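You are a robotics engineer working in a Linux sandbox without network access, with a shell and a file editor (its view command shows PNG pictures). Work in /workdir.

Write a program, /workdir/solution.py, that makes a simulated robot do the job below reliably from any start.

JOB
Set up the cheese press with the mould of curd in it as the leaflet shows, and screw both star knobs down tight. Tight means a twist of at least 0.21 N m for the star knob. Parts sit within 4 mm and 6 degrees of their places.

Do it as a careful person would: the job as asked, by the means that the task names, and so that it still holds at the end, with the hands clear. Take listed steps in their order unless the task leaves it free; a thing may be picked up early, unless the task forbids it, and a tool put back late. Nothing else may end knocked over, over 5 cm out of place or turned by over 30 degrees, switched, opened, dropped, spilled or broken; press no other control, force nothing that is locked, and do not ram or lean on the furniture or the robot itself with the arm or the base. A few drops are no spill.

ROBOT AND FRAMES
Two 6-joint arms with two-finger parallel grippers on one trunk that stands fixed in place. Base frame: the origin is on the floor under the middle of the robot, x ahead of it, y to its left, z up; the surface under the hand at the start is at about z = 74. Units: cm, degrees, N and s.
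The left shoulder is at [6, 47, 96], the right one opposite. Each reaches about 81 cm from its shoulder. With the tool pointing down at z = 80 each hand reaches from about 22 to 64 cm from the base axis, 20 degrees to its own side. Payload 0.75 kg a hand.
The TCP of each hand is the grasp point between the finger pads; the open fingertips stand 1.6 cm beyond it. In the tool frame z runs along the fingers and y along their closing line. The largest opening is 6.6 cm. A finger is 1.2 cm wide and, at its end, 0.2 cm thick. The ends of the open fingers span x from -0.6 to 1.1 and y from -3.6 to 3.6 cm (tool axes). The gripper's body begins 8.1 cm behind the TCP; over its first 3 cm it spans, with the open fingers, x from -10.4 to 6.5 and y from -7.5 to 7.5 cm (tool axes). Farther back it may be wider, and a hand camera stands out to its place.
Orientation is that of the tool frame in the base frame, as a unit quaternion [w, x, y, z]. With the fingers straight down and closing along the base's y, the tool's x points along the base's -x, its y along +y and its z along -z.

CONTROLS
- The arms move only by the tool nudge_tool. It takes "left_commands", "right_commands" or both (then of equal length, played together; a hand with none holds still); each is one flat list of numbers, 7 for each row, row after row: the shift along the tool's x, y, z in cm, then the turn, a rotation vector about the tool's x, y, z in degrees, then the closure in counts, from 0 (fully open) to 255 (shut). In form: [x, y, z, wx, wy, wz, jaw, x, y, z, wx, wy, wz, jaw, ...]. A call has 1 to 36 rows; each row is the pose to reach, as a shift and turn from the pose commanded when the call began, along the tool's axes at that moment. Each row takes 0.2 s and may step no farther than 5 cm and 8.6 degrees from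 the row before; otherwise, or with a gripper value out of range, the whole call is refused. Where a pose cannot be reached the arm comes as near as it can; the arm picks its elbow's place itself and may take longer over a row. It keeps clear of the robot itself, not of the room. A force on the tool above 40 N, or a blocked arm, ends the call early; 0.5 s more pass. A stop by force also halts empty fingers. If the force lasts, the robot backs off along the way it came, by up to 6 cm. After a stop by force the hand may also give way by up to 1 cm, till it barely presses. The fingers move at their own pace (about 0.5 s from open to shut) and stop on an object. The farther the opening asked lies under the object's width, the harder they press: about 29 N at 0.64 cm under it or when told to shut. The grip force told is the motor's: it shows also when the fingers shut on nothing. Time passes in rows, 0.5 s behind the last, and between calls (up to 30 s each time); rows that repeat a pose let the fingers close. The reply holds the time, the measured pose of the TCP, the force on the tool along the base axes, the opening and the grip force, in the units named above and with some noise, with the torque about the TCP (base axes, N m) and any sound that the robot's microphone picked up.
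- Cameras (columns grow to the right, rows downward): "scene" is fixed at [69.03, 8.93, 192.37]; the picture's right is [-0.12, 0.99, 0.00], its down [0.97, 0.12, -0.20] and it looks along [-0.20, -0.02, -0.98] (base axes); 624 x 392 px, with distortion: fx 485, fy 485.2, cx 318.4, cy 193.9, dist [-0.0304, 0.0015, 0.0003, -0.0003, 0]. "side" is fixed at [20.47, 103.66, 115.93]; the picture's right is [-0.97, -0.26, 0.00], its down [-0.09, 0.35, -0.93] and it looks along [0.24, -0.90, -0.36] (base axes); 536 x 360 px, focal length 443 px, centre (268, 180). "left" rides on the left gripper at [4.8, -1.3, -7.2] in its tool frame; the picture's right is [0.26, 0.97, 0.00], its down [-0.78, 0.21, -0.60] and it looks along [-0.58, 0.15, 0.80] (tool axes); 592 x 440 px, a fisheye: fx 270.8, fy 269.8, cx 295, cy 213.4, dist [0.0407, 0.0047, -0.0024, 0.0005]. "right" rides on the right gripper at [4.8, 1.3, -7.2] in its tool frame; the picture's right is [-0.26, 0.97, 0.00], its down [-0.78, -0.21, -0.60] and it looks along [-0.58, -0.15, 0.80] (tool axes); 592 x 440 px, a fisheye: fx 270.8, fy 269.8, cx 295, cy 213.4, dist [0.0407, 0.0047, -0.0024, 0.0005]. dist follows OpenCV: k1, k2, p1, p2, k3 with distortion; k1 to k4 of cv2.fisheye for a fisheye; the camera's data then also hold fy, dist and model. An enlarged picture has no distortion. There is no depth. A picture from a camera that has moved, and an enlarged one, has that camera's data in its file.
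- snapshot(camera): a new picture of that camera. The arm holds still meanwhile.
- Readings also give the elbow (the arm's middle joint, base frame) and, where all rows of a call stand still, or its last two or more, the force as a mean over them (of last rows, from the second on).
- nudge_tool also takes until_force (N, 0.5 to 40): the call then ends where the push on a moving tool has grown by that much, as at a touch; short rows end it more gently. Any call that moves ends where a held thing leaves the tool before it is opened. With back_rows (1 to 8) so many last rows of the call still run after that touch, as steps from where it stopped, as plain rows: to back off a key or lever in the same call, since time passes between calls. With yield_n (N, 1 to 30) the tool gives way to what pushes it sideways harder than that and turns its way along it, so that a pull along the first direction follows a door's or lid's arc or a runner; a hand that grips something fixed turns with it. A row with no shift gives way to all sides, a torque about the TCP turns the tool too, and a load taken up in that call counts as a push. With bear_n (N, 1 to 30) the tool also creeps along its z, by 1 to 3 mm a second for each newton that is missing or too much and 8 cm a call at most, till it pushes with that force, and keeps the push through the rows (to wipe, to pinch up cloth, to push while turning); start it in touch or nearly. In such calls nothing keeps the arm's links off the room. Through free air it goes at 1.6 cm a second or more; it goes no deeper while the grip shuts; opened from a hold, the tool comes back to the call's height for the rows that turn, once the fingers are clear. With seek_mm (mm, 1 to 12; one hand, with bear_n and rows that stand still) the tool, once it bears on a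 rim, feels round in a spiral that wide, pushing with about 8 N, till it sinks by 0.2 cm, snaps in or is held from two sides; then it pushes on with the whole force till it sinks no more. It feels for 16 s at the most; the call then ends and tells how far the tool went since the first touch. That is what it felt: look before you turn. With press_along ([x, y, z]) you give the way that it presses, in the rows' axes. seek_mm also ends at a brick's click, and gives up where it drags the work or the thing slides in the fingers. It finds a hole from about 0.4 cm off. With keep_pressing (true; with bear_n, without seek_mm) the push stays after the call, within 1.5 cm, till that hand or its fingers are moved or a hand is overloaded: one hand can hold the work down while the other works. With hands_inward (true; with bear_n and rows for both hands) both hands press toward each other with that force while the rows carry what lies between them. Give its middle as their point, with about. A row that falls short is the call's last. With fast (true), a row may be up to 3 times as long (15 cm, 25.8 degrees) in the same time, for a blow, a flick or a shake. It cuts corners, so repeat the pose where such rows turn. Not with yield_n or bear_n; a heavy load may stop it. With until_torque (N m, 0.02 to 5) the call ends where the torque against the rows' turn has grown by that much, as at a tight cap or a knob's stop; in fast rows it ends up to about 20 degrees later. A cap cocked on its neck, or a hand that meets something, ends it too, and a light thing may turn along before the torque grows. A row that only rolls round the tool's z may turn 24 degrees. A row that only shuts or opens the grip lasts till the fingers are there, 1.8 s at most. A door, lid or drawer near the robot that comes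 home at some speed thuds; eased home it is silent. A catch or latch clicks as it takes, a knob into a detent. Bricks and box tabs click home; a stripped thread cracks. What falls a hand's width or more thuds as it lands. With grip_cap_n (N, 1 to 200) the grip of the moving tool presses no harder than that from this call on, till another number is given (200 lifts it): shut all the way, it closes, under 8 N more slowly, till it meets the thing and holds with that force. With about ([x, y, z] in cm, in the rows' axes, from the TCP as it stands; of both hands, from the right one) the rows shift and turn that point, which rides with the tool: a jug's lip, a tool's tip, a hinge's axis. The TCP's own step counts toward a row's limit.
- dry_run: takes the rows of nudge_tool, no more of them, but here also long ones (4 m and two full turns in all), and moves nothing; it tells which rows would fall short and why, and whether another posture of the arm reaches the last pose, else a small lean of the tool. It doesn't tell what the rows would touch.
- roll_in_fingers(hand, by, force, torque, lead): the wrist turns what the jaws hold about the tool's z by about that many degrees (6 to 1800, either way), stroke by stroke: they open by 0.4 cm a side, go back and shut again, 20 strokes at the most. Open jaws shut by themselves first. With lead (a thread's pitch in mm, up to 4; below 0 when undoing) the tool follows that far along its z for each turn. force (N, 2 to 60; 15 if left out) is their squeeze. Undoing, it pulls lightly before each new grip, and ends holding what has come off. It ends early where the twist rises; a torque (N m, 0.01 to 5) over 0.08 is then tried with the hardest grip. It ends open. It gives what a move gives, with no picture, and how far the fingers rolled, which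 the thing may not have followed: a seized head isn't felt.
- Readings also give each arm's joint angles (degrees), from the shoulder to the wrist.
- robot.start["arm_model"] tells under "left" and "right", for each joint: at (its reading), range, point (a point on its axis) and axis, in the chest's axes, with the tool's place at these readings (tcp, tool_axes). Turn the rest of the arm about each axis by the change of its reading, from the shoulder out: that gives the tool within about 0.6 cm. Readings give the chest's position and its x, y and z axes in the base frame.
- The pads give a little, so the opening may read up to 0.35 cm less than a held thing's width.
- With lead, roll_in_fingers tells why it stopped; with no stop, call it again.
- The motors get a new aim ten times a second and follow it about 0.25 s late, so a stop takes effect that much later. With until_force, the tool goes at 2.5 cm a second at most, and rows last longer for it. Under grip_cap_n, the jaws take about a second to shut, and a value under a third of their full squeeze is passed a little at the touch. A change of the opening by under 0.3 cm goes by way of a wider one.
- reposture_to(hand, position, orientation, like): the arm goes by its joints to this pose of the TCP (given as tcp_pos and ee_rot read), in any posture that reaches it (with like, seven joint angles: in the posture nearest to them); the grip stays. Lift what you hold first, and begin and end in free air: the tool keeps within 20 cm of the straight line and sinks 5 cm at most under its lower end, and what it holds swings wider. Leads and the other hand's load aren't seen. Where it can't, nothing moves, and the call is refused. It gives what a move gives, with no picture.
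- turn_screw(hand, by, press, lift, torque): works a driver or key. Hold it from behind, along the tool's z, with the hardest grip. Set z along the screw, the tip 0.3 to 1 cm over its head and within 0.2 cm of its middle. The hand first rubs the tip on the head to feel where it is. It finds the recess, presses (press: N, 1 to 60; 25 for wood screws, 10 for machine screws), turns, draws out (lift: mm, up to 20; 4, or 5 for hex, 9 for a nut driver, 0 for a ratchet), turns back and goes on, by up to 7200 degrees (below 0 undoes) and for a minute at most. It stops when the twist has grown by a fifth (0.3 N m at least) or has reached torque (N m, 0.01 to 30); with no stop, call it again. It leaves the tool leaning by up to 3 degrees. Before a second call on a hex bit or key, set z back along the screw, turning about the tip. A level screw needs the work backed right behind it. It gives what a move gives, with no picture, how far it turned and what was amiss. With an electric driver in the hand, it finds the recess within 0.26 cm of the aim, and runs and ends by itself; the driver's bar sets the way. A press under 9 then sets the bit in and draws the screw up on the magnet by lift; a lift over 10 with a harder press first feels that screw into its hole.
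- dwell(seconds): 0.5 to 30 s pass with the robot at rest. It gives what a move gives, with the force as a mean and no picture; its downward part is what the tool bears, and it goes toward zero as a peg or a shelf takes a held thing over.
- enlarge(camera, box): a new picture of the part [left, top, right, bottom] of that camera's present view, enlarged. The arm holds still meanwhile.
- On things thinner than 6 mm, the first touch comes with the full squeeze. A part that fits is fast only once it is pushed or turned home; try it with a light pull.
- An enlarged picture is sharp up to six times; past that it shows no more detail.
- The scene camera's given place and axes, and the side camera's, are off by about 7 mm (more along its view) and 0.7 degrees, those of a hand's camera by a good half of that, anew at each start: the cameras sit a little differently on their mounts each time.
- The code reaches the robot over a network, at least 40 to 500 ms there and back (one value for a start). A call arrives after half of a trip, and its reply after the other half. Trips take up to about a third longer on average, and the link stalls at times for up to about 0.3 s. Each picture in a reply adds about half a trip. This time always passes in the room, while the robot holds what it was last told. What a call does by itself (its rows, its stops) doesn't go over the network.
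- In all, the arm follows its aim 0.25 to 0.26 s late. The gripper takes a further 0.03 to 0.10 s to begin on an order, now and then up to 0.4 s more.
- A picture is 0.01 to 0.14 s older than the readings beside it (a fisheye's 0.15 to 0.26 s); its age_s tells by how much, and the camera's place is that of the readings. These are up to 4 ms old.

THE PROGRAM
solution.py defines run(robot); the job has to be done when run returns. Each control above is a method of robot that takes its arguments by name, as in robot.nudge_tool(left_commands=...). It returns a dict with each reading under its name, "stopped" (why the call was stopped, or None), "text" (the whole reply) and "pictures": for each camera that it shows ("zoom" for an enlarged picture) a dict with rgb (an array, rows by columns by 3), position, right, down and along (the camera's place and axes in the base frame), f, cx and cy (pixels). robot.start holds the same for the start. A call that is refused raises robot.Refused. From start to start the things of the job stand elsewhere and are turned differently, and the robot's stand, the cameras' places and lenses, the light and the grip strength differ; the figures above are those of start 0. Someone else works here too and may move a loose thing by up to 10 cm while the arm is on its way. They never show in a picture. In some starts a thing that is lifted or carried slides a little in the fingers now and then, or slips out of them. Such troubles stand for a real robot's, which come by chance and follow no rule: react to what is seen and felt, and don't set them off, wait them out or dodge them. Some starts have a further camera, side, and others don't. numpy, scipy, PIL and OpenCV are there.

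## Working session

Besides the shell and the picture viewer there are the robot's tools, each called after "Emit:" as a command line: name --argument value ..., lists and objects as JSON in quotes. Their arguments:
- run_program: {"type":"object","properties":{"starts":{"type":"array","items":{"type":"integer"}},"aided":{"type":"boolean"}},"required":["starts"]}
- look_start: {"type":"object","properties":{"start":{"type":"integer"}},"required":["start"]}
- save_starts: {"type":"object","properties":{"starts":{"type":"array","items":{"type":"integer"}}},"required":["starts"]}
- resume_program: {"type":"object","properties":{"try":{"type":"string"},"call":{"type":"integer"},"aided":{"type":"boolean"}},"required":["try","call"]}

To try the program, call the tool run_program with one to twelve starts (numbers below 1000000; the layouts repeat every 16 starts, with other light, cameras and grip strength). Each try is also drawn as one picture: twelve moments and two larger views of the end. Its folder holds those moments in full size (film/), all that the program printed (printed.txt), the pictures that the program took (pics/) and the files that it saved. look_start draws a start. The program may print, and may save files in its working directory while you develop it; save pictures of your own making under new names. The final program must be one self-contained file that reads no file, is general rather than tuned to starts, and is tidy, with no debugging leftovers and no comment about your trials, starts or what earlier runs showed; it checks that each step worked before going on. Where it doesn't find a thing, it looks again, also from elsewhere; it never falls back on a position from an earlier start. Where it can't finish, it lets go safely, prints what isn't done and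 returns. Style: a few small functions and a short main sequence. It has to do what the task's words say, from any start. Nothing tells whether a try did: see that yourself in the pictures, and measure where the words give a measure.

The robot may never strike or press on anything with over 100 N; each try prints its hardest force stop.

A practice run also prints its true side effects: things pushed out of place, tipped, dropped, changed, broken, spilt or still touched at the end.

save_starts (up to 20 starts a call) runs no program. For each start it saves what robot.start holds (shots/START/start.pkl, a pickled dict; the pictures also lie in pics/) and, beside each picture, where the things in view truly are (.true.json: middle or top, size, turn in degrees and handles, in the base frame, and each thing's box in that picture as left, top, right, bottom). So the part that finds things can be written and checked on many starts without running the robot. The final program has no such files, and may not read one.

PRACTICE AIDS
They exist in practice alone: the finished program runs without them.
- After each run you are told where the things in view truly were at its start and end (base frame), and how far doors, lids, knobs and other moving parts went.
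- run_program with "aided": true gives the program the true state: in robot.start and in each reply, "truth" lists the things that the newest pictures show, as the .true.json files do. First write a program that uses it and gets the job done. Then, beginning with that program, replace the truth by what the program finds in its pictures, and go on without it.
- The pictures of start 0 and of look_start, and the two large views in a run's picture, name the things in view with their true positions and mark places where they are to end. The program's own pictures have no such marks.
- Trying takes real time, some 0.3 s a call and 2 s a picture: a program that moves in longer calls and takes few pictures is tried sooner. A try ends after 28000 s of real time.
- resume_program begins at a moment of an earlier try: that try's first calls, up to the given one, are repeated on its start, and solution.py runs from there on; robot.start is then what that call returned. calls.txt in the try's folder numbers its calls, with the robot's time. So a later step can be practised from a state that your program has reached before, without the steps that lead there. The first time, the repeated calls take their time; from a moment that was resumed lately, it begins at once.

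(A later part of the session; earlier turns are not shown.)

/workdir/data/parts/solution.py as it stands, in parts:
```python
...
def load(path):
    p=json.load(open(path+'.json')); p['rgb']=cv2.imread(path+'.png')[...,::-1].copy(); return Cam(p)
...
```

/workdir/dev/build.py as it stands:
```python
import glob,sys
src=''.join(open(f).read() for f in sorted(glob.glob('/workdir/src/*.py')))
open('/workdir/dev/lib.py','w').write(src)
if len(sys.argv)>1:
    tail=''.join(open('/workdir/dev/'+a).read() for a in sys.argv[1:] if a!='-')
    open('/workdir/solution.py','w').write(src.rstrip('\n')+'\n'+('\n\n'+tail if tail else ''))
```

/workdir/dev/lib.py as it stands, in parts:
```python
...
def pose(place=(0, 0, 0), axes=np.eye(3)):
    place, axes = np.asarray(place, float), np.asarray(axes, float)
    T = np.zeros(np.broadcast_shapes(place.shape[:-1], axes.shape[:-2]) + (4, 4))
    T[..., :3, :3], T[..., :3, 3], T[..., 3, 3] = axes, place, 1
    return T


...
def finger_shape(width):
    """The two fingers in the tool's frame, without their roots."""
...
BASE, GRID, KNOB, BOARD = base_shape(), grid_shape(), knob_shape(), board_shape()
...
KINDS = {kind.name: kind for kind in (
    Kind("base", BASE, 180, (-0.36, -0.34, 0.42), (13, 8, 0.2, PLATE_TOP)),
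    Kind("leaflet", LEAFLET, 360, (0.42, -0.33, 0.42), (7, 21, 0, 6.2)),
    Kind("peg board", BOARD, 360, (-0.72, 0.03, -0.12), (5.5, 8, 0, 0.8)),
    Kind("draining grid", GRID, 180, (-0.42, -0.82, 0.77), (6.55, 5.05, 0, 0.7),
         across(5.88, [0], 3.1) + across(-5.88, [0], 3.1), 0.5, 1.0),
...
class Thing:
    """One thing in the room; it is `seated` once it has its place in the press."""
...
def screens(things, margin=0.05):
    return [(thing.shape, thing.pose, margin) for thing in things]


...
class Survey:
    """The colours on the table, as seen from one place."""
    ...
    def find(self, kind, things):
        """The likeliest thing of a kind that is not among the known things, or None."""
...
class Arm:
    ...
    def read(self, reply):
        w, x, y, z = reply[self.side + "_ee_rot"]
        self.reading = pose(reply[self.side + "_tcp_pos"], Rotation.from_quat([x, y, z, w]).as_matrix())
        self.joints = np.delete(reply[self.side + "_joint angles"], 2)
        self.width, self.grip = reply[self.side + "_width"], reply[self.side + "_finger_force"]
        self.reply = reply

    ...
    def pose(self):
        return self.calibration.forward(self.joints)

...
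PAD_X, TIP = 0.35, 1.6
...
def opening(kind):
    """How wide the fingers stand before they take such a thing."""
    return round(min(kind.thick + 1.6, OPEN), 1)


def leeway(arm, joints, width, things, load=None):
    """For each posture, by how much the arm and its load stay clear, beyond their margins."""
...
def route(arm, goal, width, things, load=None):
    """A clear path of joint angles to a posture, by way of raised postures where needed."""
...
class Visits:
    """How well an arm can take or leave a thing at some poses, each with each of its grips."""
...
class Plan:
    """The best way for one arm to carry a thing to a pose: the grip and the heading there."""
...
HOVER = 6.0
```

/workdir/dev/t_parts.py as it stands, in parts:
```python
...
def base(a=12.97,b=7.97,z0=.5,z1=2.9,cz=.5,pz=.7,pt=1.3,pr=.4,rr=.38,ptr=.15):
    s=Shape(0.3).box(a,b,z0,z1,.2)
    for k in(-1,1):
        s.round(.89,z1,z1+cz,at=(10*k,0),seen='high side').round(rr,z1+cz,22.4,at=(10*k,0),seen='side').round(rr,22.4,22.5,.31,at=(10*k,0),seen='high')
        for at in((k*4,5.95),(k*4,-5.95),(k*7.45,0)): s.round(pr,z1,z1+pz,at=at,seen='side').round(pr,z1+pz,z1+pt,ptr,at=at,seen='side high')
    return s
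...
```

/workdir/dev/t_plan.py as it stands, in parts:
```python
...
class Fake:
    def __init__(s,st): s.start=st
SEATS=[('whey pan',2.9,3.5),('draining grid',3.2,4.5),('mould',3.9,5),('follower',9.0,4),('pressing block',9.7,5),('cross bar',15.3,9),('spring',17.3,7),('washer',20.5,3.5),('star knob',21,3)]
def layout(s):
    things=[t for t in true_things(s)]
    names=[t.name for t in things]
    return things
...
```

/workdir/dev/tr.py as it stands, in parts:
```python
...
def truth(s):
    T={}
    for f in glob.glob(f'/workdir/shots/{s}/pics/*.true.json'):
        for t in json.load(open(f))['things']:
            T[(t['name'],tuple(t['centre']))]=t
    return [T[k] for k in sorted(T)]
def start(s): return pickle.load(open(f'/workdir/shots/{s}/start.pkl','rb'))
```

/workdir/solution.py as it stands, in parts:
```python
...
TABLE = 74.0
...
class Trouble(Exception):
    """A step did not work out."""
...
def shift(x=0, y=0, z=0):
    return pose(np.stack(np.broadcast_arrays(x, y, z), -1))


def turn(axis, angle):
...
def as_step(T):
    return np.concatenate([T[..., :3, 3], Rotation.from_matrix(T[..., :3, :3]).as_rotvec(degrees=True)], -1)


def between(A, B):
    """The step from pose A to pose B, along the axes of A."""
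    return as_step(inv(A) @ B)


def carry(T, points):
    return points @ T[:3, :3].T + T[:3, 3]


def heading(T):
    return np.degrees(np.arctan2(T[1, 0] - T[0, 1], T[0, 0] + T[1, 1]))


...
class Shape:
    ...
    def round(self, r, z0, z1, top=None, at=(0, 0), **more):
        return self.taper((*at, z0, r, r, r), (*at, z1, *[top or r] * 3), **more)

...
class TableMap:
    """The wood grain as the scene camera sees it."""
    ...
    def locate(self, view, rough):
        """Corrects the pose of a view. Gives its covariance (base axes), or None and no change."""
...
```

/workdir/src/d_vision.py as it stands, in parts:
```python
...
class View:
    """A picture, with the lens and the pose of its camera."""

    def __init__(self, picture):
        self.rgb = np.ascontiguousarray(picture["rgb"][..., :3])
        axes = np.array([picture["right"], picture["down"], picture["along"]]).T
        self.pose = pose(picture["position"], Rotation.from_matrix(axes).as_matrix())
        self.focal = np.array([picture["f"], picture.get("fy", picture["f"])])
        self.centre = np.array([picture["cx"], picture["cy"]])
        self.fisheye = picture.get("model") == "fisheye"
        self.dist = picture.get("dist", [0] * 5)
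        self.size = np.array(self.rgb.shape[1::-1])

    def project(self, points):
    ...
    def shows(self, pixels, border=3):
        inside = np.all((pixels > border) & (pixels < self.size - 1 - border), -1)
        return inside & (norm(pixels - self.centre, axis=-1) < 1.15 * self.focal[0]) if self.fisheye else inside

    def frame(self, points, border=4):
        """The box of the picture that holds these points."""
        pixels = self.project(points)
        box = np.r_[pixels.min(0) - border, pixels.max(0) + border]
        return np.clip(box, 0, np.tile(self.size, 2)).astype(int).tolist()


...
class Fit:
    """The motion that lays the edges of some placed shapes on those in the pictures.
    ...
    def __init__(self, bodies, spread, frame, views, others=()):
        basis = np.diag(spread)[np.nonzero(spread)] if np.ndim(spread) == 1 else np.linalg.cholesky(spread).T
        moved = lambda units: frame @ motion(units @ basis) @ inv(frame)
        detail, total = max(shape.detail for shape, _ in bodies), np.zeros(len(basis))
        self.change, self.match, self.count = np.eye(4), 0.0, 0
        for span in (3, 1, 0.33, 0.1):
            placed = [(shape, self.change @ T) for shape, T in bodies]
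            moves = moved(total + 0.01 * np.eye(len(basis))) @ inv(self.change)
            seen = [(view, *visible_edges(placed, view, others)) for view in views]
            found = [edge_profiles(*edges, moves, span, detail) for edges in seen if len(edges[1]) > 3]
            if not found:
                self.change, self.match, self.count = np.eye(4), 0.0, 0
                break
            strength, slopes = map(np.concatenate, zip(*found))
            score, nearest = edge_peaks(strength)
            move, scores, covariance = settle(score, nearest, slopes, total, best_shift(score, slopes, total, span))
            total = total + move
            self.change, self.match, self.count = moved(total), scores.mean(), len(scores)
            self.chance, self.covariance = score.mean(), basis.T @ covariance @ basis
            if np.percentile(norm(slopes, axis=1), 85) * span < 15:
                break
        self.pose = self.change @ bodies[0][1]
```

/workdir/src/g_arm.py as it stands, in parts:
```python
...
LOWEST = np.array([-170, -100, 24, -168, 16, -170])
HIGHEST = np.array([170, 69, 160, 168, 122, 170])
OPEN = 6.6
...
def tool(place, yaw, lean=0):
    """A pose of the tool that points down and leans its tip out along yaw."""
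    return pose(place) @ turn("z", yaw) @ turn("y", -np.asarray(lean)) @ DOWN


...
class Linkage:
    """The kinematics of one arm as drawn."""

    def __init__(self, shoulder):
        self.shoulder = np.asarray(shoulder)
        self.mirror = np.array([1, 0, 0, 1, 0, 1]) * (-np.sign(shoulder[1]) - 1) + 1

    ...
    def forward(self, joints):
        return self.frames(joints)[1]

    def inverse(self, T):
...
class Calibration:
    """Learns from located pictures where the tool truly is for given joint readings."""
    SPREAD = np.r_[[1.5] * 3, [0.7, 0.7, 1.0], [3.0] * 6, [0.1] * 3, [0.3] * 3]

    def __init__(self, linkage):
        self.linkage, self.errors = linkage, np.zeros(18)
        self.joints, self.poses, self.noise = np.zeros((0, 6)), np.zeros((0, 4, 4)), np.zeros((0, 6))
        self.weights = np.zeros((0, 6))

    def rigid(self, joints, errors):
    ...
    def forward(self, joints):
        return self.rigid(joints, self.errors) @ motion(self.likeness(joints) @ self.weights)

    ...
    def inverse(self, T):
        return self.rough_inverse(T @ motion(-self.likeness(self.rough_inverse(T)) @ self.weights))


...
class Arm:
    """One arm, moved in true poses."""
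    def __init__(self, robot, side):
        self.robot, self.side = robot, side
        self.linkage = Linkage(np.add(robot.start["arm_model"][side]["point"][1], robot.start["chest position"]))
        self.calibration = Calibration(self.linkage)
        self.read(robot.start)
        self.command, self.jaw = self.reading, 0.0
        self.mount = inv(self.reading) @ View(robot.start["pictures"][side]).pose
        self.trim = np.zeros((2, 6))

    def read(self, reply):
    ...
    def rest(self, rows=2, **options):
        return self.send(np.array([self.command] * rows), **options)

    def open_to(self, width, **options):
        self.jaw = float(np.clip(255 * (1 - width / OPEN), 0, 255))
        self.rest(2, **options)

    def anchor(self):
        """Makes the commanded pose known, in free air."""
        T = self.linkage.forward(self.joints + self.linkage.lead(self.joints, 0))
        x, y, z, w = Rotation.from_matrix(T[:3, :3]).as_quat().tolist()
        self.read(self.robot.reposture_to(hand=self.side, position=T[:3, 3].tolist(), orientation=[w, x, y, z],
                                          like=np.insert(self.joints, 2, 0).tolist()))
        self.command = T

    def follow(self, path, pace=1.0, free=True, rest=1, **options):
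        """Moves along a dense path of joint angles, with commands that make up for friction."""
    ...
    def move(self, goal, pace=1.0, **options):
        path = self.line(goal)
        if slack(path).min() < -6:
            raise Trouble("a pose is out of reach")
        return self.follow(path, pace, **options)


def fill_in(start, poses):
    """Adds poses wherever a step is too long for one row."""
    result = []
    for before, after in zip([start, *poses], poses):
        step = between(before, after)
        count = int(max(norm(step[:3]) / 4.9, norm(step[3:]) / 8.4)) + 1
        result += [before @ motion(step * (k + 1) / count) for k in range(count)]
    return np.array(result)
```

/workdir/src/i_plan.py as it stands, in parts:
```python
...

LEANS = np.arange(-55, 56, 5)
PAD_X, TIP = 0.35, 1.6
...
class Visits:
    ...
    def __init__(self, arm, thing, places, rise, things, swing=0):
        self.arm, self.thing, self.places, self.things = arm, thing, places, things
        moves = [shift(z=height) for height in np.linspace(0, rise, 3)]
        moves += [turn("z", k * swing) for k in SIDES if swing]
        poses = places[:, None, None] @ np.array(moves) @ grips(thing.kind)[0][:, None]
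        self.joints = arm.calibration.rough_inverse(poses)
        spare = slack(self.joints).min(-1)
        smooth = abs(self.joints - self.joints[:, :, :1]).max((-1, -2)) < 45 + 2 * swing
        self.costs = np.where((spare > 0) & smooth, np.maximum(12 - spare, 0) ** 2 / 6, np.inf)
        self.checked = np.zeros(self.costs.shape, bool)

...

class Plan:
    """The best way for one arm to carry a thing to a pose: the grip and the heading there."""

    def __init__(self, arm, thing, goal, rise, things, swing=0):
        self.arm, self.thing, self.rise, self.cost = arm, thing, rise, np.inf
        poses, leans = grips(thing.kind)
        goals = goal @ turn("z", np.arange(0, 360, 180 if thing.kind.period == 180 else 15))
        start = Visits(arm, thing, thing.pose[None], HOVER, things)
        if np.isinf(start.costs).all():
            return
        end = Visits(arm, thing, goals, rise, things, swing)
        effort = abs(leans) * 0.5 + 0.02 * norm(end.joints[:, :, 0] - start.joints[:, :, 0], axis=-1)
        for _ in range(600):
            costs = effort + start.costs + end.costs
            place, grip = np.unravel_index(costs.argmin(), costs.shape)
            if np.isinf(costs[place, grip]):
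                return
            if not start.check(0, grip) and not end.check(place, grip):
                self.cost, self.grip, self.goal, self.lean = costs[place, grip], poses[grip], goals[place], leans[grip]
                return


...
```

```bash
cd /workdir; python3 - <<'E'
import sys; sys.path.insert(0,'dev')
from t_plan import *
for s,n in((3,'mould'),(5,'mould'),(7,'pressing block'),(3,'spring'),(9,'draining grid')):
    things=layout(s); r=Fake(start(s)); arms=[Arm(r,k) for k in('left','right')]
    for t in things:
        if t.name==n:
            print(s,n,t.pose[:3,3],[u for u in truth(s) if n.split()[-1] in u['name']][0])
            for a in arms:
                V=Visits(a,t,t.pose[None],6,things); ok=np.where(np.isfinite(V.costs[0]))[0]
                gaps=[leeway(a,V.joints[0,g],opening(t.kind),things).min() for g in ok[::5]]
                print(a.side,len(ok),np.sort(gaps)[::-1][:5])
E
```

```text
3 mould [ 42.7 -28.7  74. ] {'name': 'cheese mould', 'centre': [42.7, -28.7, 77.6], 'size': [8.2, 8.2, 7.2], 'yaw': -177.0, 'tilt': 0, 'foot_top_z': [74.0, 81.2], 'box': [-4, 81, 82, 169]}
left 0 []
right 980 [0.65 0.65 0.65 0.65 0.65]
5 mould [ 47.6 -28.5  74. ] {'name': 'cheese mould', 'centre': [47.6, -28.5, 77.6], 'size': [8.2, 8.2, 7.2], 'yaw': -90.0, 'tilt': 0, 'foot_top_z': [74.0, 81.2], 'box': [6, 111, 90, 196]}
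left 0 []
right 942 [0.65 0.65 0.65 0.65 0.65]
7 pressing block [66.1 -2.3 74. ] {'name': 'pressing block', 'centre': [66.1, -2.3, 76.8], 'size': [4.8, 4.8, 5.6], 'yaw': -5.0, 'tilt': 0, 'foot_top_z': [74.0, 79.6], 'box': [158, 246, 173, 276]}
left 0 []
right 0 []
3 spring [ 47.1 -51.4  74. ] {'name': 'spring', 'centre': [47.1, -51.4, 75.6], 'size': [1.6, 1.6, 3.2], 'yaw': 90.0, 'tilt': 0, 'foot_top_z': [74.0, 77.2], 'box': [-25, 132, -18, 144]}
left 0 []
right 482 [0.968 0.968 0.968 0.955 0.955]
3 spring [60.8 -4.6 74. ] {'name': 'spring', 'centre': [47.1, -51.4, 75.6], 'size': [1.6, 1.6, 3.2], 'yaw': 90.0, 'tilt': 0, 'foot_top_z': [74.0, 77.2], 'box': [-25, 132, -18, 144]}
left 0 []
right 39 [-0.136 -0.81  -1.551 -1.927 -1.983]
9 draining grid [63.4 -1.1 74. ] {'name': 'draining grid', 'centre': [63.4, -1.1, 76.1], 'size': [13.1, 10.1, 4.2], 'yaw': -124.0, 'tilt': 0, 'foot_top_z': [74.0, 78.2], 'box': [153, 210, 233, 289]}
left 0 []
right 0 []
```

```bash
cd /workdir; python3 - <<'E'
import sys; sys.path.insert(0,'dev')
from t_plan import *
m=start(0)['arm_model']['right']
for k in m: print(k,m[k])
E
python3 - <<'E'
p='/workdir/src/i_plan.py'; s=open(p).read()
s=s.replace("LEANS = np.arange(-55, 56, 5)","LEANS = np.arange(-70, 71, 5)")
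old=s[s.index("        self.checked = np.zeros"):s.index("class Plan")]
new='''        self.checked = np.isinf(self.costs)

    def check(self, place, grip):
        """Adds the cost of tight clearances to an entry and its equals; tells whether that was news."""
        if self.checked[place, grip]:
            return False
        others = [thing for thing in self.things if thing is not self.thing]
        joints, width = self.joints[place, grip], opening(self.thing.kind)
        gap = leeway(self.arm, joints, width, others + [Thing(self.thing.kind, self.places[place])]).min()
        equal = abs(self.joints[:, :, 0] - joints[0]).max(-1) < 0.01
        self.checked |= equal
        self.costs[equal] += 40 * max(0.7 - gap, 0) if gap > 0.05 else np.inf
        return True


'''
s=s.replace(old,new); open(p,'w').write(s)
E
python3 dev/build.py; time python3 dev/t_plan.py
```

```text
at [52.51, 19.61, 0.0, 71.15, -0.08, 90.1, 52.38]
range [[-175.0, 175.0], [-104.0, 70.0], [0.0, 0.0], [2.0, 178.0], [-175.0, 175.0], [-105.0, 126.0], [-175.0, 175.0]]
point [[6.0, -47.0, -4.81], [6.0, -47.0, 0.0], [6.0, -47.0, 0.0], [15.54, -34.56, 26.26], [27.72, -18.69, 25.99], [33.8, -10.76, 25.86], [33.72, -10.89, 15.39]]
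axis [[0.0, 0.0, 1.0], [-0.7934, 0.6087, 0.0], [0.0, 0.0, 0.0], [-0.7934, 0.6087, 0.0], [0.6086, 0.7933, -0.0134], [-0.7934, 0.6087, -0.0013], [-0.0082, -0.0128, -0.9999]]
slides [False, False, False, False, False, False, False]
tcp [33.65, -11.02, 5.89]
tool_axes [[-1.0, -0.0013, 0.0074], [-0.0014, 0.9999, -0.0128], [-0.0074, -0.0128, -0.9999]]
0 3s pan:l0/2 grid:l-35/46 moul:r40/41 foll:r60/32 bloc:l-10/5 bar:l-10/15 spri:l-10/7 spri:l45/64 wash:!!l->5,r0>- wash:r-30/20 knob:l-40/30 knob:r35/20
1 3s pan:l-10/15 grid:l-35/52 moul:r0/5 foll:r-15/9 bloc:r-10/7 bar:!!l0>-55,r->0 spri:r0/1 spri:r-25/16 wash:r0/1 wash:r-25/17 knob:r0/3 knob:r30/18
2 3s pan:r15/27 grid:!!l0>-,r->-35 moul:r0/5 foll:r-10/7 bloc:r-10/7 bar:!!l0>-55,r->-15 spri:r-35/20 spri:r-30/17 wash:r35/24 wash:r-5/3 knob:r40/24 knob:r5/5
3 4s pan:l-15/21 grid:l50/57 moul:r0/4 foll:r0/1 bloc:r0/1 bar:!!l0>-,r->0 spri:r-15/9 spri:!!l->35,r->0 wash:r-10/8 wash:r0/1 knob:r15/10 knob:r-25/17
4 2s pan:l-15/14 grid:l-45/65 moul:r0/4 foll:r0/1 bloc:r55/41 bar:l55/53 spri:r-15/9 spri:r0/1 wash:r-10/5 wash:r-10/7 knob:r15/11 knob:r-30/21
5 3s pan:l20/49 grid:l-35/51 moul:r0/4 foll:r0/1 bloc:r0/1 bar:!!l0>-,r->0 spri:r-25/14 spri:r-20/12 wash:r0/1 wash:r-15/11 knob:r0/5 knob:r25/15
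6 3s pan:l-5/14 grid:l-35/48 moul:r0/5 foll:r0/2 bloc:r0/0 bar:l-20/36 spri:r0/1 spri:r-15/8 wash:r0/1 wash:r-10/7 knob:r-25/17 knob:r45/45
7 2s pan:l0/7 grid:l-35/59 moul:r30/28 foll:r0/1 bloc:!!l->25,r->-5 bar:!!l0>-,r->0 spri:r-35/20 spri:r0/0 wash:r-35/23 wash:r-20/16 knob:r40/23 knob:r15/10
8 2s pan:l-5/9 grid:l-35/44 moul:r0/4 foll:r-5/4 bloc:r-30/16 bar:l20/21 spri:r0/1 spri:r-35/18 wash:r0/0 wash:r-35/23 knob:r0/3 knob:r40/23
9 2s pan:l0/0 grid:!!l->-35,r->-35 moul:r0/5 foll:r10/6 bloc:r35/20 bar:l0/5 spri:r0/1 spri:r45/24 wash:r0/2 wash:r40/22 knob:r-25/16 knob:!!l->0,r45>55
10 2s pan:l-10/14 grid:l-35/43 moul:r0/5 foll:r15/8 bloc:r15/9 bar:!!l0>-30,r->-10 spri:r45/25 spri:r0/0 wash:r-40/27 wash:r-10/10 knob:r50/29 knob:r40/37
11 5s pan:l0/1 grid:l-35/49 moul:l-10/15 foll:r-25/15 bloc:r-35/20 bar:l0/5 spri:r-30/16 spri:r40/22 wash:r-25/18 wash:r-40/26 knob:r30/20 knob:r50/28
12 3s pan:r0/1 grid:!!l-5>-35,r->-35 moul:r0/4 foll:r0/1 bloc:r0/1 bar:!!l0>-,r->0 spri:r0/1 spri:r-10/6 wash:r0/1 wash:r-5/3 knob:r0/3 knob:r25/15
13 2s pan:l-20/19 grid:l50/66 moul:r0/5 foll:r50/44 bloc:r0/2 bar:!!l0>-,r->0 spri:r0/1 spri:r-35/19 wash:r0/1 wash:r-30/22 knob:r-5/5 knob:r40/23
14 4s pan:l-5/7 grid:l50/59 moul:l-10/14 foll:r-45/25 bloc:r-45/23 bar:l20/27 spri:!!l->10,r0>-70 spri:r-30/15 wash:!!l->10,r0>70 wash:r-30/20 knob:!!l->15,r0>- knob:r50/51
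15 4s pan:l0/1 grid:!!l-5>-35,r->55 moul:l0/4 foll:r-40/24 bloc:r-45/26 bar:l0/5 spri:r-35/19 spri:!!l->-15,r40>-65 wash:r-35/24 wash:!!l->-15,r-10>-65 knob:r40/23 knob:!!l->20,r45>-
real	0m47.908s
user	0m46.350s
sys	0m1.649s
```

```bash
cd /workdir; python3 - <<'E'
p='/workdir/src/d_vision.py'; s=open(p).read()
s=s.replace('''    def __init__(self, picture):
        self.rgb''','''    def __init__(self, picture, like=None):
        self.rgb''')
s=s.replace('''        self.pose = pose(picture["position"], Rotation.from_matrix(axes).as_matrix())
''','''        self.told = pose(picture["position"], Rotation.from_matrix(axes).as_matrix())
        self.pose = like.pose @ inv(like.told) @ self.told if like else self.told
''')
s=s.replace('"""A picture, with the lens and the pose of its camera."""','"""A picture, with the lens and the pose of its camera; the pose is corrected `like` that of another."""')
s=s.replace("self.change, self.match, self.count = np.eye(4), 0.0, 0\n        for span","self.change, self.match, self.count, self.covariance = np.eye(4), 0.0, 0, basis.T @ basis\n        for span")
open(p,'w').write(s)

p='/workdir/src/g_arm.py'; s=open(p).read()
s=s.replace("HIGHEST = np.array([170, 69,","HIGHEST = np.array([170, 70,")
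s=s.replace('''        self.trim = np.zeros((2, 6))
''','''        self.trim, self.load = np.zeros((2, 6)), None
''')
s=s.replace('''        return self.follow(path, pace, **options)

''','''        return self.follow(path, pace, **options)

    def miss(self, goal, point, joints):
        """The shift and turn, along the base axes, that a point of the tool lacks to the goal."""
        here, there = self.calibration.forward(joints) @ point, goal @ point
        return as_step(pose(there[:3, 3] - here[..., :3, 3], there[:3, :3] @ np.swapaxes(here[..., :3, :3], -1, -2)))

    def settle(self, goal, point=np.eye(4), level=0.06, height=0.2):
        """Takes out what friction has left of the way to a pose. The shoulder moves only if it must."""
        for _ in range(5):
            misses = self.miss(goal, point, self.joints + np.r_[np.zeros((1, 6)), np.eye(6) * 0.1])
            miss, slopes = misses[0], (misses[0] - misses[1:]).T * 10
            high = abs(miss[2]) > height or norm(miss[3:]) > 1.5
            if norm(miss[:2]) < level and not high:
                return
            weights = 1 / np.array([0.02, 0.02, 0.02 if high else height / 2, 0.4, 0.4, 0.4])
            costs = np.diag([1, 1 if high else 1000, 1, 1, 1, 1])
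            change = np.linalg.lstsq(np.r_[weights[:, None] * slopes, costs], np.r_[weights * miss, np.zeros(6)], rcond=None)[0]
            self.follow([self.joints + change], 0.5)

''')
open(p,'w').write(s)
E
cat > src/h_room.py <<'E'
# ---------------------------------------------------------------- the room

WANTED = ["leaflet", "peg board", "draining grid", "follower", "whey pan", "cross bar", "mould", "pressing block",
          "star knob", "star knob", "washer", "washer", "spring", "spring"]


def level_spread(kind, shifted, turned, raised=0.0):
    return [shifted, shifted, raised, 0, 0, turned * (kind.period > 0) * (3 if kind.period == 60 else 1)]


class Room:
    """The arms, the things around them, and the looks that keep their poses known."""

    def __init__(self, robot):
        self.robot, self.things = robot, []
        self.arms = [Arm(robot, side) for side in ("left", "right")]
        self.scene = View(robot.start["pictures"]["scene"])
        for arm in self.arms:
            self.fit_mount(arm)
            arm.anchor()
            arm.move(shift(z=max(0, 106 - arm.pose[2, 3])) @ arm.pose)
            self.park(arm)
        views = self.level_scene()
        self.map = TableMap(views)
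        self.survey(views)
        for arm in self.arms:
            self.calibrate(arm)

    def named(self, name):
        return [thing for thing in self.things if thing.name == name]

    def zoom(self, camera, view, points):
        return View(self.robot.enlarge(camera=camera, box=view.frame(points))["pictures"]["zoom"], like=view)

    def tiles(self):
        """Enlarged pictures of the scene camera that cover the work top."""
        xs, ys = np.linspace(18, 84, 3), np.linspace(-64, 66, 4)
        return [self.zoom("scene", self.scene, np.array([[x, y, TABLE] for x in xs[i:i + 2] for y in ys[j:j + 2]]))
                for i in range(2) for j in range(3)]

    def level_scene(self):
        """Finds the base, and corrects the scene camera's pose so that the base stands upright on the table."""
        for _ in range(3):
            views = self.tiles()
            self.base = Survey(views).find(KINDS["base"], [])
            if self.base:
                close = self.zoom("scene", self.scene, carry(self.base.pose, BASE.points))
                fit = Fit([(BASE, self.base.pose)], [0.3, 0.3, 1, 0.8, 0.8, 0.5], self.base.pose, [close] + views)
                self.base.pose = shift(*fit.pose[:2, 3], TABLE) @ turn("z", heading(fit.pose))
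                for view in views + [self.scene]:
                    view.pose = self.base.pose @ inv(fit.pose) @ view.pose
                self.things = [self.base]
                return views
        raise Trouble("the base of the press was not found")

    def survey(self, views=None):
        """Finds anew all things that are not in the press."""
        if not views:
            for arm in self.arms:
                self.park(arm)
        survey, wanted = Survey(views or self.tiles()), list(WANTED)
        self.things = [thing for thing in self.things if thing.seated]
        for thing in self.things[1:]:
            wanted.remove(thing.name)
        for name in wanted:
            self.things += filter(None, [survey.find(KINDS[name], self.things)])

    def fit_mount(self, arm):
        """Finds from its picture of the fingers where a hand camera truly sits."""
        view = View(self.robot.start["pictures"][arm.side])
        fit = Fit([(finger_shape(arm.width), arm.reading)], [0.3, 0.3, 0.3, 0, 0, 0], arm.reading, [view])
        arm.mount = inv(fit.pose) @ view.pose

    def calibrate(self, arm):
        """Learns the errors of an arm from looks in a few postures high over the table."""
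        k = np.sign(arm.linkage.shoulder[1])
        for x, y, z, yaw, lean in ((36, 40, 108, 30, -10), (40, 15, 108, -80, 0), (62, 25, 106, -15, 25)):
            self.travel(arm, tool((x, k * y, z), k * yaw, lean))
            self.look(arm)
        self.park(arm)

    def obstacles(self, arm):
        return [thing for thing in self.things if not arm.load or thing is not arm.load[0]]

    def travel(self, arm, goal):
        self.go(arm, arm.calibration.inverse(goal))

    def go(self, arm, joints):
        if abs(joints - arm.joints).max() > 3:
            path = route(arm, joints, round(arm.width + 0.1, 1), self.obstacles(arm), arm.load)
            if not arm.follow(path, 0.7 if arm.load else 0.9):
                raise Trouble("the arm met something on its way")

    def park(self, arm):
        k = np.sign(arm.linkage.shoulder[1])
        self.go(arm, arm.linkage.inverse(tool((30, k * 70, 108), k * 44)))

    def hiding(self, arm, things):
        """What may hide these things from the hand camera."""
        if arm.load:
            arm.load[0].pose = arm.pose @ arm.load[1]
        others = screens([thing for thing in self.things if thing not in things
                          and norm(thing.pose[:2, 3] - arm.pose[:2, 3]) < 25 + thing.kind.radius], 0.1)
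        return others + [(finger_shape(round(arm.width, 1)), arm.pose, 0.1)]

    def look(self, arm, at_press=False):
        """Takes a picture with the hand camera and learns from it where the hand truly is."""
        arm.rest()
        view = View(self.robot.snapshot(camera=arm.side)["pictures"][arm.side])
        view.pose = arm.pose @ arm.mount
        known = len(arm.calibration.joints) > 2
        covariance = self.map.locate(view, rough=False) if known else None
        if covariance is None:
            covariance = self.map.locate(view, rough=True)
        if at_press:
            covariance = self.fit_press(arm, view, covariance)
        if covariance is not None:
            noise = np.sqrt(np.diag(covariance).reshape(2, 3).mean(1)).repeat(3) + ([0.01] * 3 + [0.03] * 3)
            arm.calibration.add(arm.joints, view.pose @ inv(arm.mount), noise)
        view.pose = arm.pose @ arm.mount
        return view

    def fit_press(self, arm, view, covariance):
        """Follows the press if it has moved, and refines the view's pose by it."""
        press = [thing for thing in self.things if thing.seated]
        others = self.hiding(arm, [self.base])
        if covariance is None:
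            covariance = np.diag([0.3] * 3 + [0.6] * 3) ** 2
        else:
            fit = Fit([(BASE, self.base.pose)], [0.2, 0.2, 0, 0, 0, 0.5], self.base.pose, [view], others)
            if fit.match > 0.5 and norm(between(self.base.pose, fit.pose) * [1, 1, 0, 0, 0, 0.2]) > 0.12:
                for thing in press:
                    thing.pose = fit.change @ thing.pose
        spread = 2 * covariance + np.diag([0.05] * 3 + [0.03] * 3) ** 2
        fit = Fit([(BASE, self.base.pose)], spread, pose(view.pose[:3, 3]), [view], others)
        view.pose = inv(fit.change) @ view.pose
        return fit.covariance

    def close_up(self, arm, view, thing):
        """The view, and an enlarged part of it if the thing is small."""
        points = carry(thing.pose, thing.shape.points)
        if thing.kind.radius > 3 or not view.shows(view.project(points)).all():
            return [view]
        return [self.zoom(arm.side, view, np.r_[points + 0.4, points - 0.4])]

    def refit(self, arm, view, thing, spread):
        """Measures the pose of a thing that stands free; tells whether it was seen."""
        fit = Fit([(thing.shape, thing.pose)], spread, thing.pose, self.close_up(arm, view, thing), self.hiding(arm, [thing]))
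        if fit.match > 0.45:
            thing.pose = fit.pose
        return fit.match > 0.45

    def measure_grip(self, arm, view, scale=1.0):
        """Measures how the held thing lies in the fingers; tells whether it was seen there."""
        thing, others = arm.load[0], self.hiding(arm, [arm.load[0]])
        pads = arm.pose @ shift(PAD_X, 0, TIP - thing.kind.beyond)
        spread = np.array([0.2, 0.08, 0.25, 1.5, 3.0, 1.5]) * scale
        fit = Fit([(thing.shape, thing.pose)], spread, pads, self.close_up(arm, view, thing), others)
        if fit.match > 0.45:
            thing.pose, arm.load = fit.pose, (thing, inv(arm.pose) @ fit.pose)
        return fit.match > 0.45


E
cat > src/j_skills.py <<'E'
# ---------------------------------------------------------------- handling

def lift(arm, height, pace=0.5):
    arm.move(shift(z=height) @ arm.pose, pace)


def pick(room, plan):
    """Takes a thing from where it stands and measures how it lies in the fingers."""
    arm, thing = plan.arm, plan.thing
    for other in room.arms:
        if other is not arm:
            room.park(other)
    arm.open_to(opening(thing.kind))
    room.travel(arm, shift(z=HOVER) @ thing.pose @ plan.grip)
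    if not room.refit(arm, room.look(arm), thing, level_spread(thing.kind, 0.4, 2, 0.05)):
        raise Trouble(f"the {thing.name} is not where it was")
    goal = thing.pose @ plan.grip
    arm.move(shift(z=2.2) @ goal, 0.5)
    arm.settle(shift(z=2.2) @ goal, level=0.15, height=0.5)
    arm.move(goal, 0.3)
    arm.settle(goal, level=0.1)
    grip = inv(arm.pose) @ thing.pose
    arm.open_to(0, grip_cap_n=200)
    if abs(arm.width - thing.kind.thick + 0.1) > 0.6:
        raise Trouble(f"the {thing.name} is not in the fingers")
    arm.load = thing, shift(y=(inv(plan.grip) - grip)[1, 3]) @ grip
    lift(arm, HOVER)
    if not room.measure_grip(arm, room.look(arm), 2):
        raise Trouble(f"the {thing.name} is not seen in the fingers")


def put(room, plan, goal, entry):
    """Lowers the held thing to its goal, which it meets `entry` above its seat."""
    arm, thing = plan.arm, plan.thing
    aim = lambda height: shift(z=height) @ goal() @ inv(arm.load[1])
    room.travel(arm, aim(plan.rise))
    room.measure_grip(arm, room.look(arm, True))
    arm.move(aim(entry + 0.6), 0.4)
    arm.settle(aim(entry + 0.6), arm.load[1], height=0.3)
    room.measure_grip(arm, room.look(arm, True), 0.5)
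    arm.settle(aim(entry + 0.6), arm.load[1], height=0.3)
    arm.move(aim(-0.4), 0.2, free=False)
    room.measure_grip(arm, room.look(arm, True))
    arm.open_to(opening(thing.kind))
    arm.load = None
    lift(arm, plan.rise)
    room.refit(arm, room.look(arm, True), thing, [0.2, 0.2, 0.3, 1, 1, 1])
    thing.seated = True


E
cat > dev/rec.py <<'E'
import pickle, time, traceback
np.set_printoptions(precision=2,suppress=True,linewidth=200)
LOG=[]; OUT=open('log.txt','w'); CALLS=[0]
def note(*a): print('%3d'%CALLS[0],*[round(float(x),2) if isinstance(x,(float,np.floating)) else x for x in a],file=OUT,flush=True)
class Rec:
    def __init__(s,robot): s.r=robot; s.start=robot.start; s.Refused=robot.Refused; s.keep('start',{},robot.start)
    def keep(s,n,k,r):
        d={a:b for a,b in r.items() if a not in('pictures','arm_model')}
        d['pictures']={c:{a:b for a,b in p.items() if a!='rgb'} for c,p in r.get('pictures',{}).items()}
        LOG.append((n,k,d))
    def __getattr__(s,n):
        def f(**k):
            t=time.time(); r=getattr(s.r,n)(**k); CALLS[0]+=1; r['wall']=time.time()-t; s.keep(n,k,r)
            if r.get('stopped'): note('STOPPED',n,r['stopped'])
            for l in r.get('text','').splitlines():
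                if 'sound' in l or 'short' in l or 'heard' in l: note('TEXT',l[:200])
            return r
        return f
def spy(owner,name,after):
    f=owner[name] if isinstance(owner,dict) else getattr(owner,name)
    def g(*a,**k):
        r=f(*a,**k); after(r,*a,**k); return r
    owner.__setitem__(name,g) if isinstance(owner,dict) else setattr(owner,name,g)
SHAPES={id(k.shape):n for n,k in KINDS.items()}; FITS=[]
def _fit(r,s,bodies,spread,frame,views,others=()):
    n=SHAPES.get(id(bodies[0][0]),'fingers')
    if len(views)<6 or n=='base':
        note('  fit',n,'match',s.match,'n',s.count,'moved',between(frame,s.change@frame),'sd',np.sqrt(np.diag(s.covariance)))
        FITS.append((CALLS[0],n,bodies[0][1],s.pose,[v.pose for v in views]))
spy(Fit,'__init__',_fit)
_add=Calibration.add
def add(s,j,T,noise):
    m=between(s.forward(j),T); _add(s,j,T,noise); note('  calib miss',m,'left',between(s.forward(j),T),'noise',noise[[0,3]])
Calibration.add=add
spy(TableMap,'locate',lambda r,s,v,rough: r is None and note('  locate failed',rough))
spy(Arm,'settle',lambda r,s,goal,point=np.eye(4),**k: note('  settled',s.miss(goal,point,s.joints)))
spy(Arm,'move',lambda r,s,goal,*a,**k: note('  moved',s.miss(goal,s.load[1] if s.load else np.eye(4),s.joints),'F',s.reply[s.side+'_contact_force']))
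spy(Arm,'open_to',lambda r,s,w,**k: note('  jaw',w,'->',s.width,s.grip))
spy(Room,'survey',lambda r,s,*a: note('survey',' '.join('%s(%.1f,%.1f,%.1f,%.0f)'%(t.name.split()[-1][:4],*t.pose[:3,3],heading(t.pose)) for t in s.things)))
def checkpoint(room,tag=''):
    state=dict(things=[(t.name,t.pose,t.seated) for t in room.things],scene=room.scene.pose,
               arms=[{k:v for k,v in vars(a).items() if k not in('robot','load','calibration','linkage','reply')}|{'cal':{k:v for k,v in vars(a.calibration).items() if k!='linkage'},'shoulder':a.linkage.shoulder,'load':a.load and (room.things.index(a.load[0]),a.load[1])} for a in room.arms])
    pickle.dump(state,open('state%d.pkl'%CALLS[0],'wb')); note('CHECKPOINT',CALLS[0],tag)
    if not getattr(room,'saved',0): room.saved=1; pickle.dump((np.float16(room.map.grain),vars(room.scene)),open('map.pkl','wb'))
def restore(robot,folder,call):
    state=pickle.load(open(f'/workdir/runs/{folder}/state{call}.pkl','rb')); grain,scene=pickle.load(open(f'/workdir/runs/{folder}/map.pkl','rb'))
    CALLS[0]=call; room=Room.__new__(Room); room.robot=robot; room.map=TableMap.__new__(TableMap); room.map.grain=np.float32(grain)
    room.scene=View.__new__(View); vars(room.scene).update(scene); room.things=[]; room.arms=[]
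    for n,T,seated in state['things']: t=Thing(KINDS[n],T); t.seated=seated; room.things.append(t)
    room.base=room.things[0]
    for d in state['arms']:
        a=Arm.__new__(Arm); a.robot=robot; a.linkage=Linkage(d.pop('shoulder')); a.calibration=Calibration(a.linkage); vars(a.calibration).update(d.pop('cal')); vars(a).update(d)
        if a.load: a.load=(room.things[a.load[0]],a.load[1])
        room.arms.append(a)
    return room
def run(robot):
    robot=Rec(robot)
    try: main(robot)
    except Exception: note(traceback.format_exc()); print(traceback.format_exc()[-300:])
    finally: pickle.dump((LOG,FITS),open('log.pkl','wb')); note('cpu',time.process_time())
E
cat > dev/x_a.py <<'E'
SEATS=[('whey pan',2.9,1.3),('draining grid',3.2,2.1),('mould',3.9,3.5),('follower',9.0,2.1),('pressing block',9.7,3.3),('cross bar',15.3,7.2)]
def main(robot):
    room=Room(robot); checkpoint(room)
    for n,z,entry in SEATS[:3]:
        t=room.named(n)[0]; goal=room.base.pose@shift(0,0,z)
        p=min((Plan(a,t,goal,entry+2.5,room.things) for a in room.arms),key=lambda p:p.cost)
        note('PLAN',n,p.arm.side,p.lean,p.cost,as_step(p.grip)[:3])
        rel=inv(room.base.pose)@p.goal
        pick(room,p); checkpoint(room,'picked'); put(room,p,lambda:room.base.pose@rel,entry); note('RESULT',between(room.base.pose@rel,t.pose)); checkpoint(room,'put')
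E
python3 dev/build.py rec.py x_a.py; python3 -c "import ast;ast.parse(open('solution.py').read())"
```

```text
(no output)
```

Emit:
run_program --starts '[0]' --aided true

```text
start 0: the program ran to its end; ended at 114 s after 70 calls; force stops 0; side effects: cp rack is still touched; picture: runs/011_start0/film.png
truly, at the start (base frame, cm): press base middle [51.7, 9.1, 85.2], turned -95.0 degrees; whey pan middle [39.0, 34.9, 75.2], turned 7.0 degrees; draining grid middle [59.7, 36.3, 76.1], turned -81.0 degrees; cheese mould middle [73.1, -33.5, 77.6], turned -21.0 degrees; follower middle [37.7, -28.2, 76.0], turned -100.0 degrees; pressing block middle [29.5, -9.1, 76.8], turned -40.0 degrees; cross bar middle [42.2, 50.5, 75.0], turned -16.0 degrees; spring middle [39.3, -4.4, 75.6], turned -119.0 degrees; brass washer middle [58.1, -16.8, 76.0], turned -97.0 degrees; spring middle [66.0, 11.5, 75.6], turned -151.0 degrees; brass washer middle [53.1, -16.2, 76.0], turned -97.0 degrees; star knob middle [67.9, -21.1, 75.1], turned 33.0 degrees; star knob middle [37.5, -14.4, 75.1], turned 32.0 degrees; peg board middle [55.6, -17.0, 75.2], turned 173.0 degrees
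truly, at the end (base frame, cm): press base middle [51.7, 9.1, 85.2], turned -95.0 degrees; whey pan middle [51.6, 9.2, 78.3], turned -95.0 degrees; draining grid middle [59.7, 35.9, 81.7], turned -81.0 degrees; cheese mould middle [73.1, -33.5, 77.6], turned -21.0 degrees; follower middle [37.7, -28.2, 76.0], turned -100.0 degrees; pressing block middle [29.5, -9.1, 76.8], turned -40.0 degrees; cross bar middle [42.2, 50.5, 75.0], turned -16.0 degrees; spring middle [39.3, -4.4, 75.6], turned -119.0 degrees; brass washer middle [58.1, -16.8, 76.0], turned -97.0 degrees; spring middle [66.0, 11.5, 75.6], turned -151.0 degrees; brass washer middle [53.1, -16.2, 76.0], turned -97.0 degrees; star knob middle [67.9, -21.1, 75.1], turned 33.0 degrees; star knob middle [37.5, -14.4, 75.1], turned 32.0 degrees; leaflet middle [83.3, 7.4, 87.3], turned -90.0 degrees; gingerbread roof middle [37.2, -80.0, 75.4], turned -90.0 degrees; gingerbread ridge middle [46.7, -80.0, 77.1], turned -90.0 degrees
~~~~~~~^^^^^^^^^^^^^^^^^^^^^^^^^^^^^^^^^^^^
  File "solution.py", line 1028, in go
    path = route(arm, joints, round(arm.width + 0.1, 1), self.obstacles(arm), arm.load)
  File "solution.py", line 1158, in route
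    raise Trouble("no clear way was found")
<run_path>.Trouble: no clear way was found
```

```bash
cd /workdir; cut -c1-190 runs/011_start0/log.txt | head -120
```

```text
  0   fit fingers match 0.73 n 135 moved [-0.61  0.2   0.37 -0.    0.   -0.  ] sd [0.01 0.   0.02 0.   0.   0.  ]
  2   moved [ 0.02 -0.02  0.08 -0.08 -0.06 -0.  ] F [-1.5, 2.4, -2.8]
  3   fit fingers match 0.79 n 135 moved [-0.47  0.3  -0.11  0.   -0.    0.  ] sd [0.01 0.   0.02 0.   0.   0.  ]
  5   moved [ 0.03  0.04  0.17  0.24 -0.18  0.01] F [-4.8, -6.5, -4.1]
 12   fit base match 0.76 n 1130 moved [-0.64 -0.72  0.    0.    0.    1.26] sd [0.01 0.01 0.   0.   0.   0.09]
 13   fit base match 0.87 n 1633 moved [ 0.05 -0.05  0.32 -0.26 -0.42 -0.2 ] sd [0.01 0.01 0.08 0.08 0.06 0.06]
 13 survey base(52.2,10.3,74.0,85) leaf(74.1,9.5,74.0,0) boar(56.0,-15.9,74.0,173) grid(60.3,37.4,74.0,98) foll(38.0,-26.9,74.0,0) pan(39.6,35.9,74.0,6) bar(42.9,51.7,74.0,164) moul(73.3,-32
 16   calib miss [-0.99  0.72 -0.18  2.41  0.57 -2.37] left [ 0.    0.   -0.    0.02  0.    0.04] noise [0.05 0.07]
 19   calib miss [ 0.05 -0.73  0.32  0.28  0.25  0.52] left [ 0.   -0.01  0.01  0.    0.01  0.  ] noise [0.05 0.07]
 22   calib miss [-0.1  -0.37 -0.1   0.54 -0.1  -0.06] left [ 0.01 -0.02 -0.01  0.01 -0.    0.  ] noise [0.07 0.11]
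 26   calib miss [ 0.7   1.58 -0.02 -5.15  1.94 -2.4 ] left [ 0.    0.05  0.   -0.26  0.01 -0.02] noise [0.05 0.07]
 29   calib miss [-0.07 -0.6   0.27 -0.89 -2.25 -0.21] left [ 0.   -0.02  0.03  0.01  0.04 -0.01] noise [0.05 0.07]
 32   calib miss [ 0.11 -0.59  0.01  1.12  0.4  -0.17] left [-0.   -0.01 -0.   -0.   -0.01  0.01] noise [0.07 0.09]
 33 CHECKPOINT 33 
 33 PLAN whey pan left 0 2.23 [ 0.35 -5.36  2.55]
 34   jaw 1.9 -> 1.95 0.1
 37   calib miss [ 0.14  0.06 -0.08  0.14  0.13  0.11] left [-0.    0.   -0.    0.01  0.01  0.  ] noise [0.04 0.08]
 37   fit whey pan match 0.75 n 232 moved [-0.01  0.35 -0.08  0.    0.   -0.09] sd [0.01 0.01 0.01 0.   0.   0.09]
 38   moved [-0.08  0.12 -0.08  0.19  0.15 -0.05] F [1.2, -1.0, 1.2]
 38   settled [-0.08  0.12 -0.08  0.19  0.15 -0.05]
 39   moved [0.04 0.03 0.1  0.06 0.1  0.03] F [0.0, -0.4, 1.8]
 39   settled [0.04 0.03 0.1  0.06 0.1  0.03]
 40   jaw 0 -> 0.25 28.7
 41   moved [-0.05  0.01 -0.1   0.03  0.1  -0.06] F [0.0, -0.3, -6.0]
 43   calib miss [-0.04  0.01 -0.    0.01 -0.   -0.05] left [-0.02  0.01 -0.    0.01  0.   -0.02] noise [0.06 0.13]
 43   fit whey pan match 0.51 n 190 moved [ 0.11 -0.02 -0.04  0.08 -0.61 -0.08] sd [0.01 0.01 0.03 0.16 0.17 0.1 ]
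 43 CHECKPOINT 43 picked
 47   fit base match 0.6 n 87 moved [-0.03  0.03  0.    0.    0.   -0.23] sd [0.01 0.01 0.   0.   0.   0.08]
 47   fit base match 0.56 n 85 moved [-0.02 -0.03  0.02  0.05 -0.01 -0.08] sd [0.02 0.02 0.02 0.09 0.06 0.07]
 47   calib miss [ 0.03  0.06  0.06 -0.1   0.04 -0.17] left [ 0.    0.    0.   -0.01  0.   -0.03] noise [0.03 0.1 ]
 47   fit whey pan match 0.65 n 191 moved [-0.06  0.   -0.06  0.91  0.6  -0.55] sd [0.01 0.01 0.03 0.14 0.15 0.09]
 48   moved [ 0.15 -0.18  0.33 -0.6  -0.3   0.13] F [1.0, -1.3, 1.1]
 50   settled [0.04 0.03 0.04 0.16 0.22 0.07]
 52   fit base match 0.53 n 71 moved [-0.    0.03  0.    0.    0.   -0.1 ] sd [0.02 0.01 0.   0.   0.   0.1 ]
 52   fit base match 0.53 n 69 moved [-0.03 -0.01  0.01  0.03 -0.03 -0.05] sd [0.02 0.03 0.03 0.11 0.06 0.08]
 52   calib miss [ 0.01 -0.01 -0.01  0.03 -0.01 -0.04] left [ 0.   -0.   -0.    0.01 -0.   -0.03] noise [0.04 0.12]
 52   fit whey pan match 0.6 n 191 moved [-0.    0.   -0.   -0.03 -0.04 -0.03] sd [0.01 0.01 0.02 0.14 0.17 0.09]
 52   settled [ 0.02  0.03 -0.07  0.27  0.3   0.03]
 53   moved [ 0.01 -0.17 -0.48 -0.14 -0.27 -0.  ] F [-4.1, 4.5, 7.4]
 55   fit base match 0.39 n 109 moved [-0.04  0.01  0.    0.    0.    0.11] sd [0.01 0.01 0.   0.   0.   0.08]
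 55   fit base match 0.37 n 111 moved [-0.03 -0.05  0.03  0.02 -0.02  0.01] sd [0.01 0.02 0.02 0.08 0.05 0.06]
 55   calib miss [-0.05 -0.04 -0.03 -0.05 -0.04  0.07] left [-0.01 -0.01 -0.01 -0.02 -0.02  0.03] noise [0.03 0.09]
 55   fit whey pan match 0.61 n 189 moved [ 0.01  0.01  0.02  0.16 -0.14 -0.05] sd [0.01 0.01 0.03 0.17 0.17 0.1 ]
 56   jaw 1.9 -> 1.89 0.1
 57   moved [-0.11  0.14 -0.32  0.26  0.16 -0.06] F [-1.4, 1.0, -3.9]
 59   fit base match 0.6 n 108 moved [-0.01  0.01  0.    0.    0.    0.05] sd [0.02 0.01 0.   0.   0.   0.07]
 59   fit base match 0.59 n 109 moved [-0.    0.03  0.02 -0.02  0.03 -0.  ] sd [0.02 0.03 0.02 0.07 0.05 0.05]
 59   calib miss [ 0.    0.03 -0.02 -0.04  0.06 -0.06] left [-0.    0.01 -0.01 -0.02  0.03 -0.02] noise [0.03 0.09]
 59   fit whey pan match 0.82 n 221 moved [ 0.1  -0.03  0.02 -0.26  0.06 -0.07] sd [0.01 0.01 0.02 0.16 0.2  0.08]
 59 RESULT [-0.04 -0.08  0.09 -0.68  0.01 -0.06]
 59 CHECKPOINT 59 put
 59 PLAN draining grid left -35 44.26 [-5.88  0.63  3.39]
 60   jaw 2.1 -> 2.12 0.0
 63   calib miss [ 0.05  0.08 -0.04 -0.08  0.03  0.07] left [ 0.    0.   -0.01 -0.    0.    0.01] noise [0.04 0.1 ]
 63   fit draining grid match 0.64 n 286 moved [-0.02 -0.    0.05  0.    0.    0.11] sd [0.01 0.01 0.02 0.   0.   0.13]
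 64   moved [ 0.05 -0.19 -0.11 -0.13  0.14 -0.41] F [1.7, -1.3, 2.9]
 65   settled [ 0.12 -0.08  0.11  0.02 -0.14 -0.06]
 66   moved [ 0.04  0.03  0.12 -0.04 -0.3  -0.17] F [-4.9, 2.8, 2.5]
 66   settled [ 0.04  0.03  0.12 -0.04 -0.3  -0.17]
 67   jaw 0 -> 0.5 28.5
 68   moved [ 0.17  0.    0.34  0.06 -0.35  0.02] F [-0.5, 0.2, -5.2]
 70   calib miss [-0.03  0.06 -0.03 -0.03 -0.03  0.06] left [-0.01  0.02 -0.01 -0.01 -0.01  0.02] noise [0.05 0.1 ]
 70   fit draining grid match 0.68 n 317 moved [ 0.06  0.1  -0.02 -0.03 -0.24 -0.74] sd [0.02 0.01 0.03 0.18 0.21 0.11]
 70 CHECKPOINT 70 picked
 70 Traceback (most recent call last):
  File "solution.py", line 1326, in run
    try: main(robot)
         ~~~~^^^^^^^
  File "solution.py", line 1337, in main
    pick(room,p); checkpoint(room,'picked'); put(room,p,lambda:room.base.pose@rel,entry); note('RESULT',between(room.base.pose@rel,t.pose)); checkpoint(room,'put')
                                             ~~~^^^^^^^^^^^^^^^^^^^^^^^^^^^^^^^^^^^^^^^^
  File "solution.py", line 1254, in put
    room.travel(arm, aim(plan.rise))
    ~~~~~~~~~~~^^^^^^^^^^^^^^^^^^^^^
  File "solution.py", line 1024, in travel
    self.go(arm, arm.calibration.inverse(goal))
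    ~~~~~~~^^^^^^^^^^^^^^^^^^^^^^^^^^^^^^^^^^^^
  File "solution.py", line 1028, in go
    path = route(arm, joints, round(arm.width + 0.1, 1), self.obstacles(arm), arm.load)
  File "solution.py", line 1158, in route
    raise Trouble("no clear way was found")
<run_path>.Trouble: no clear way was found

 70 cpu 18.93
```

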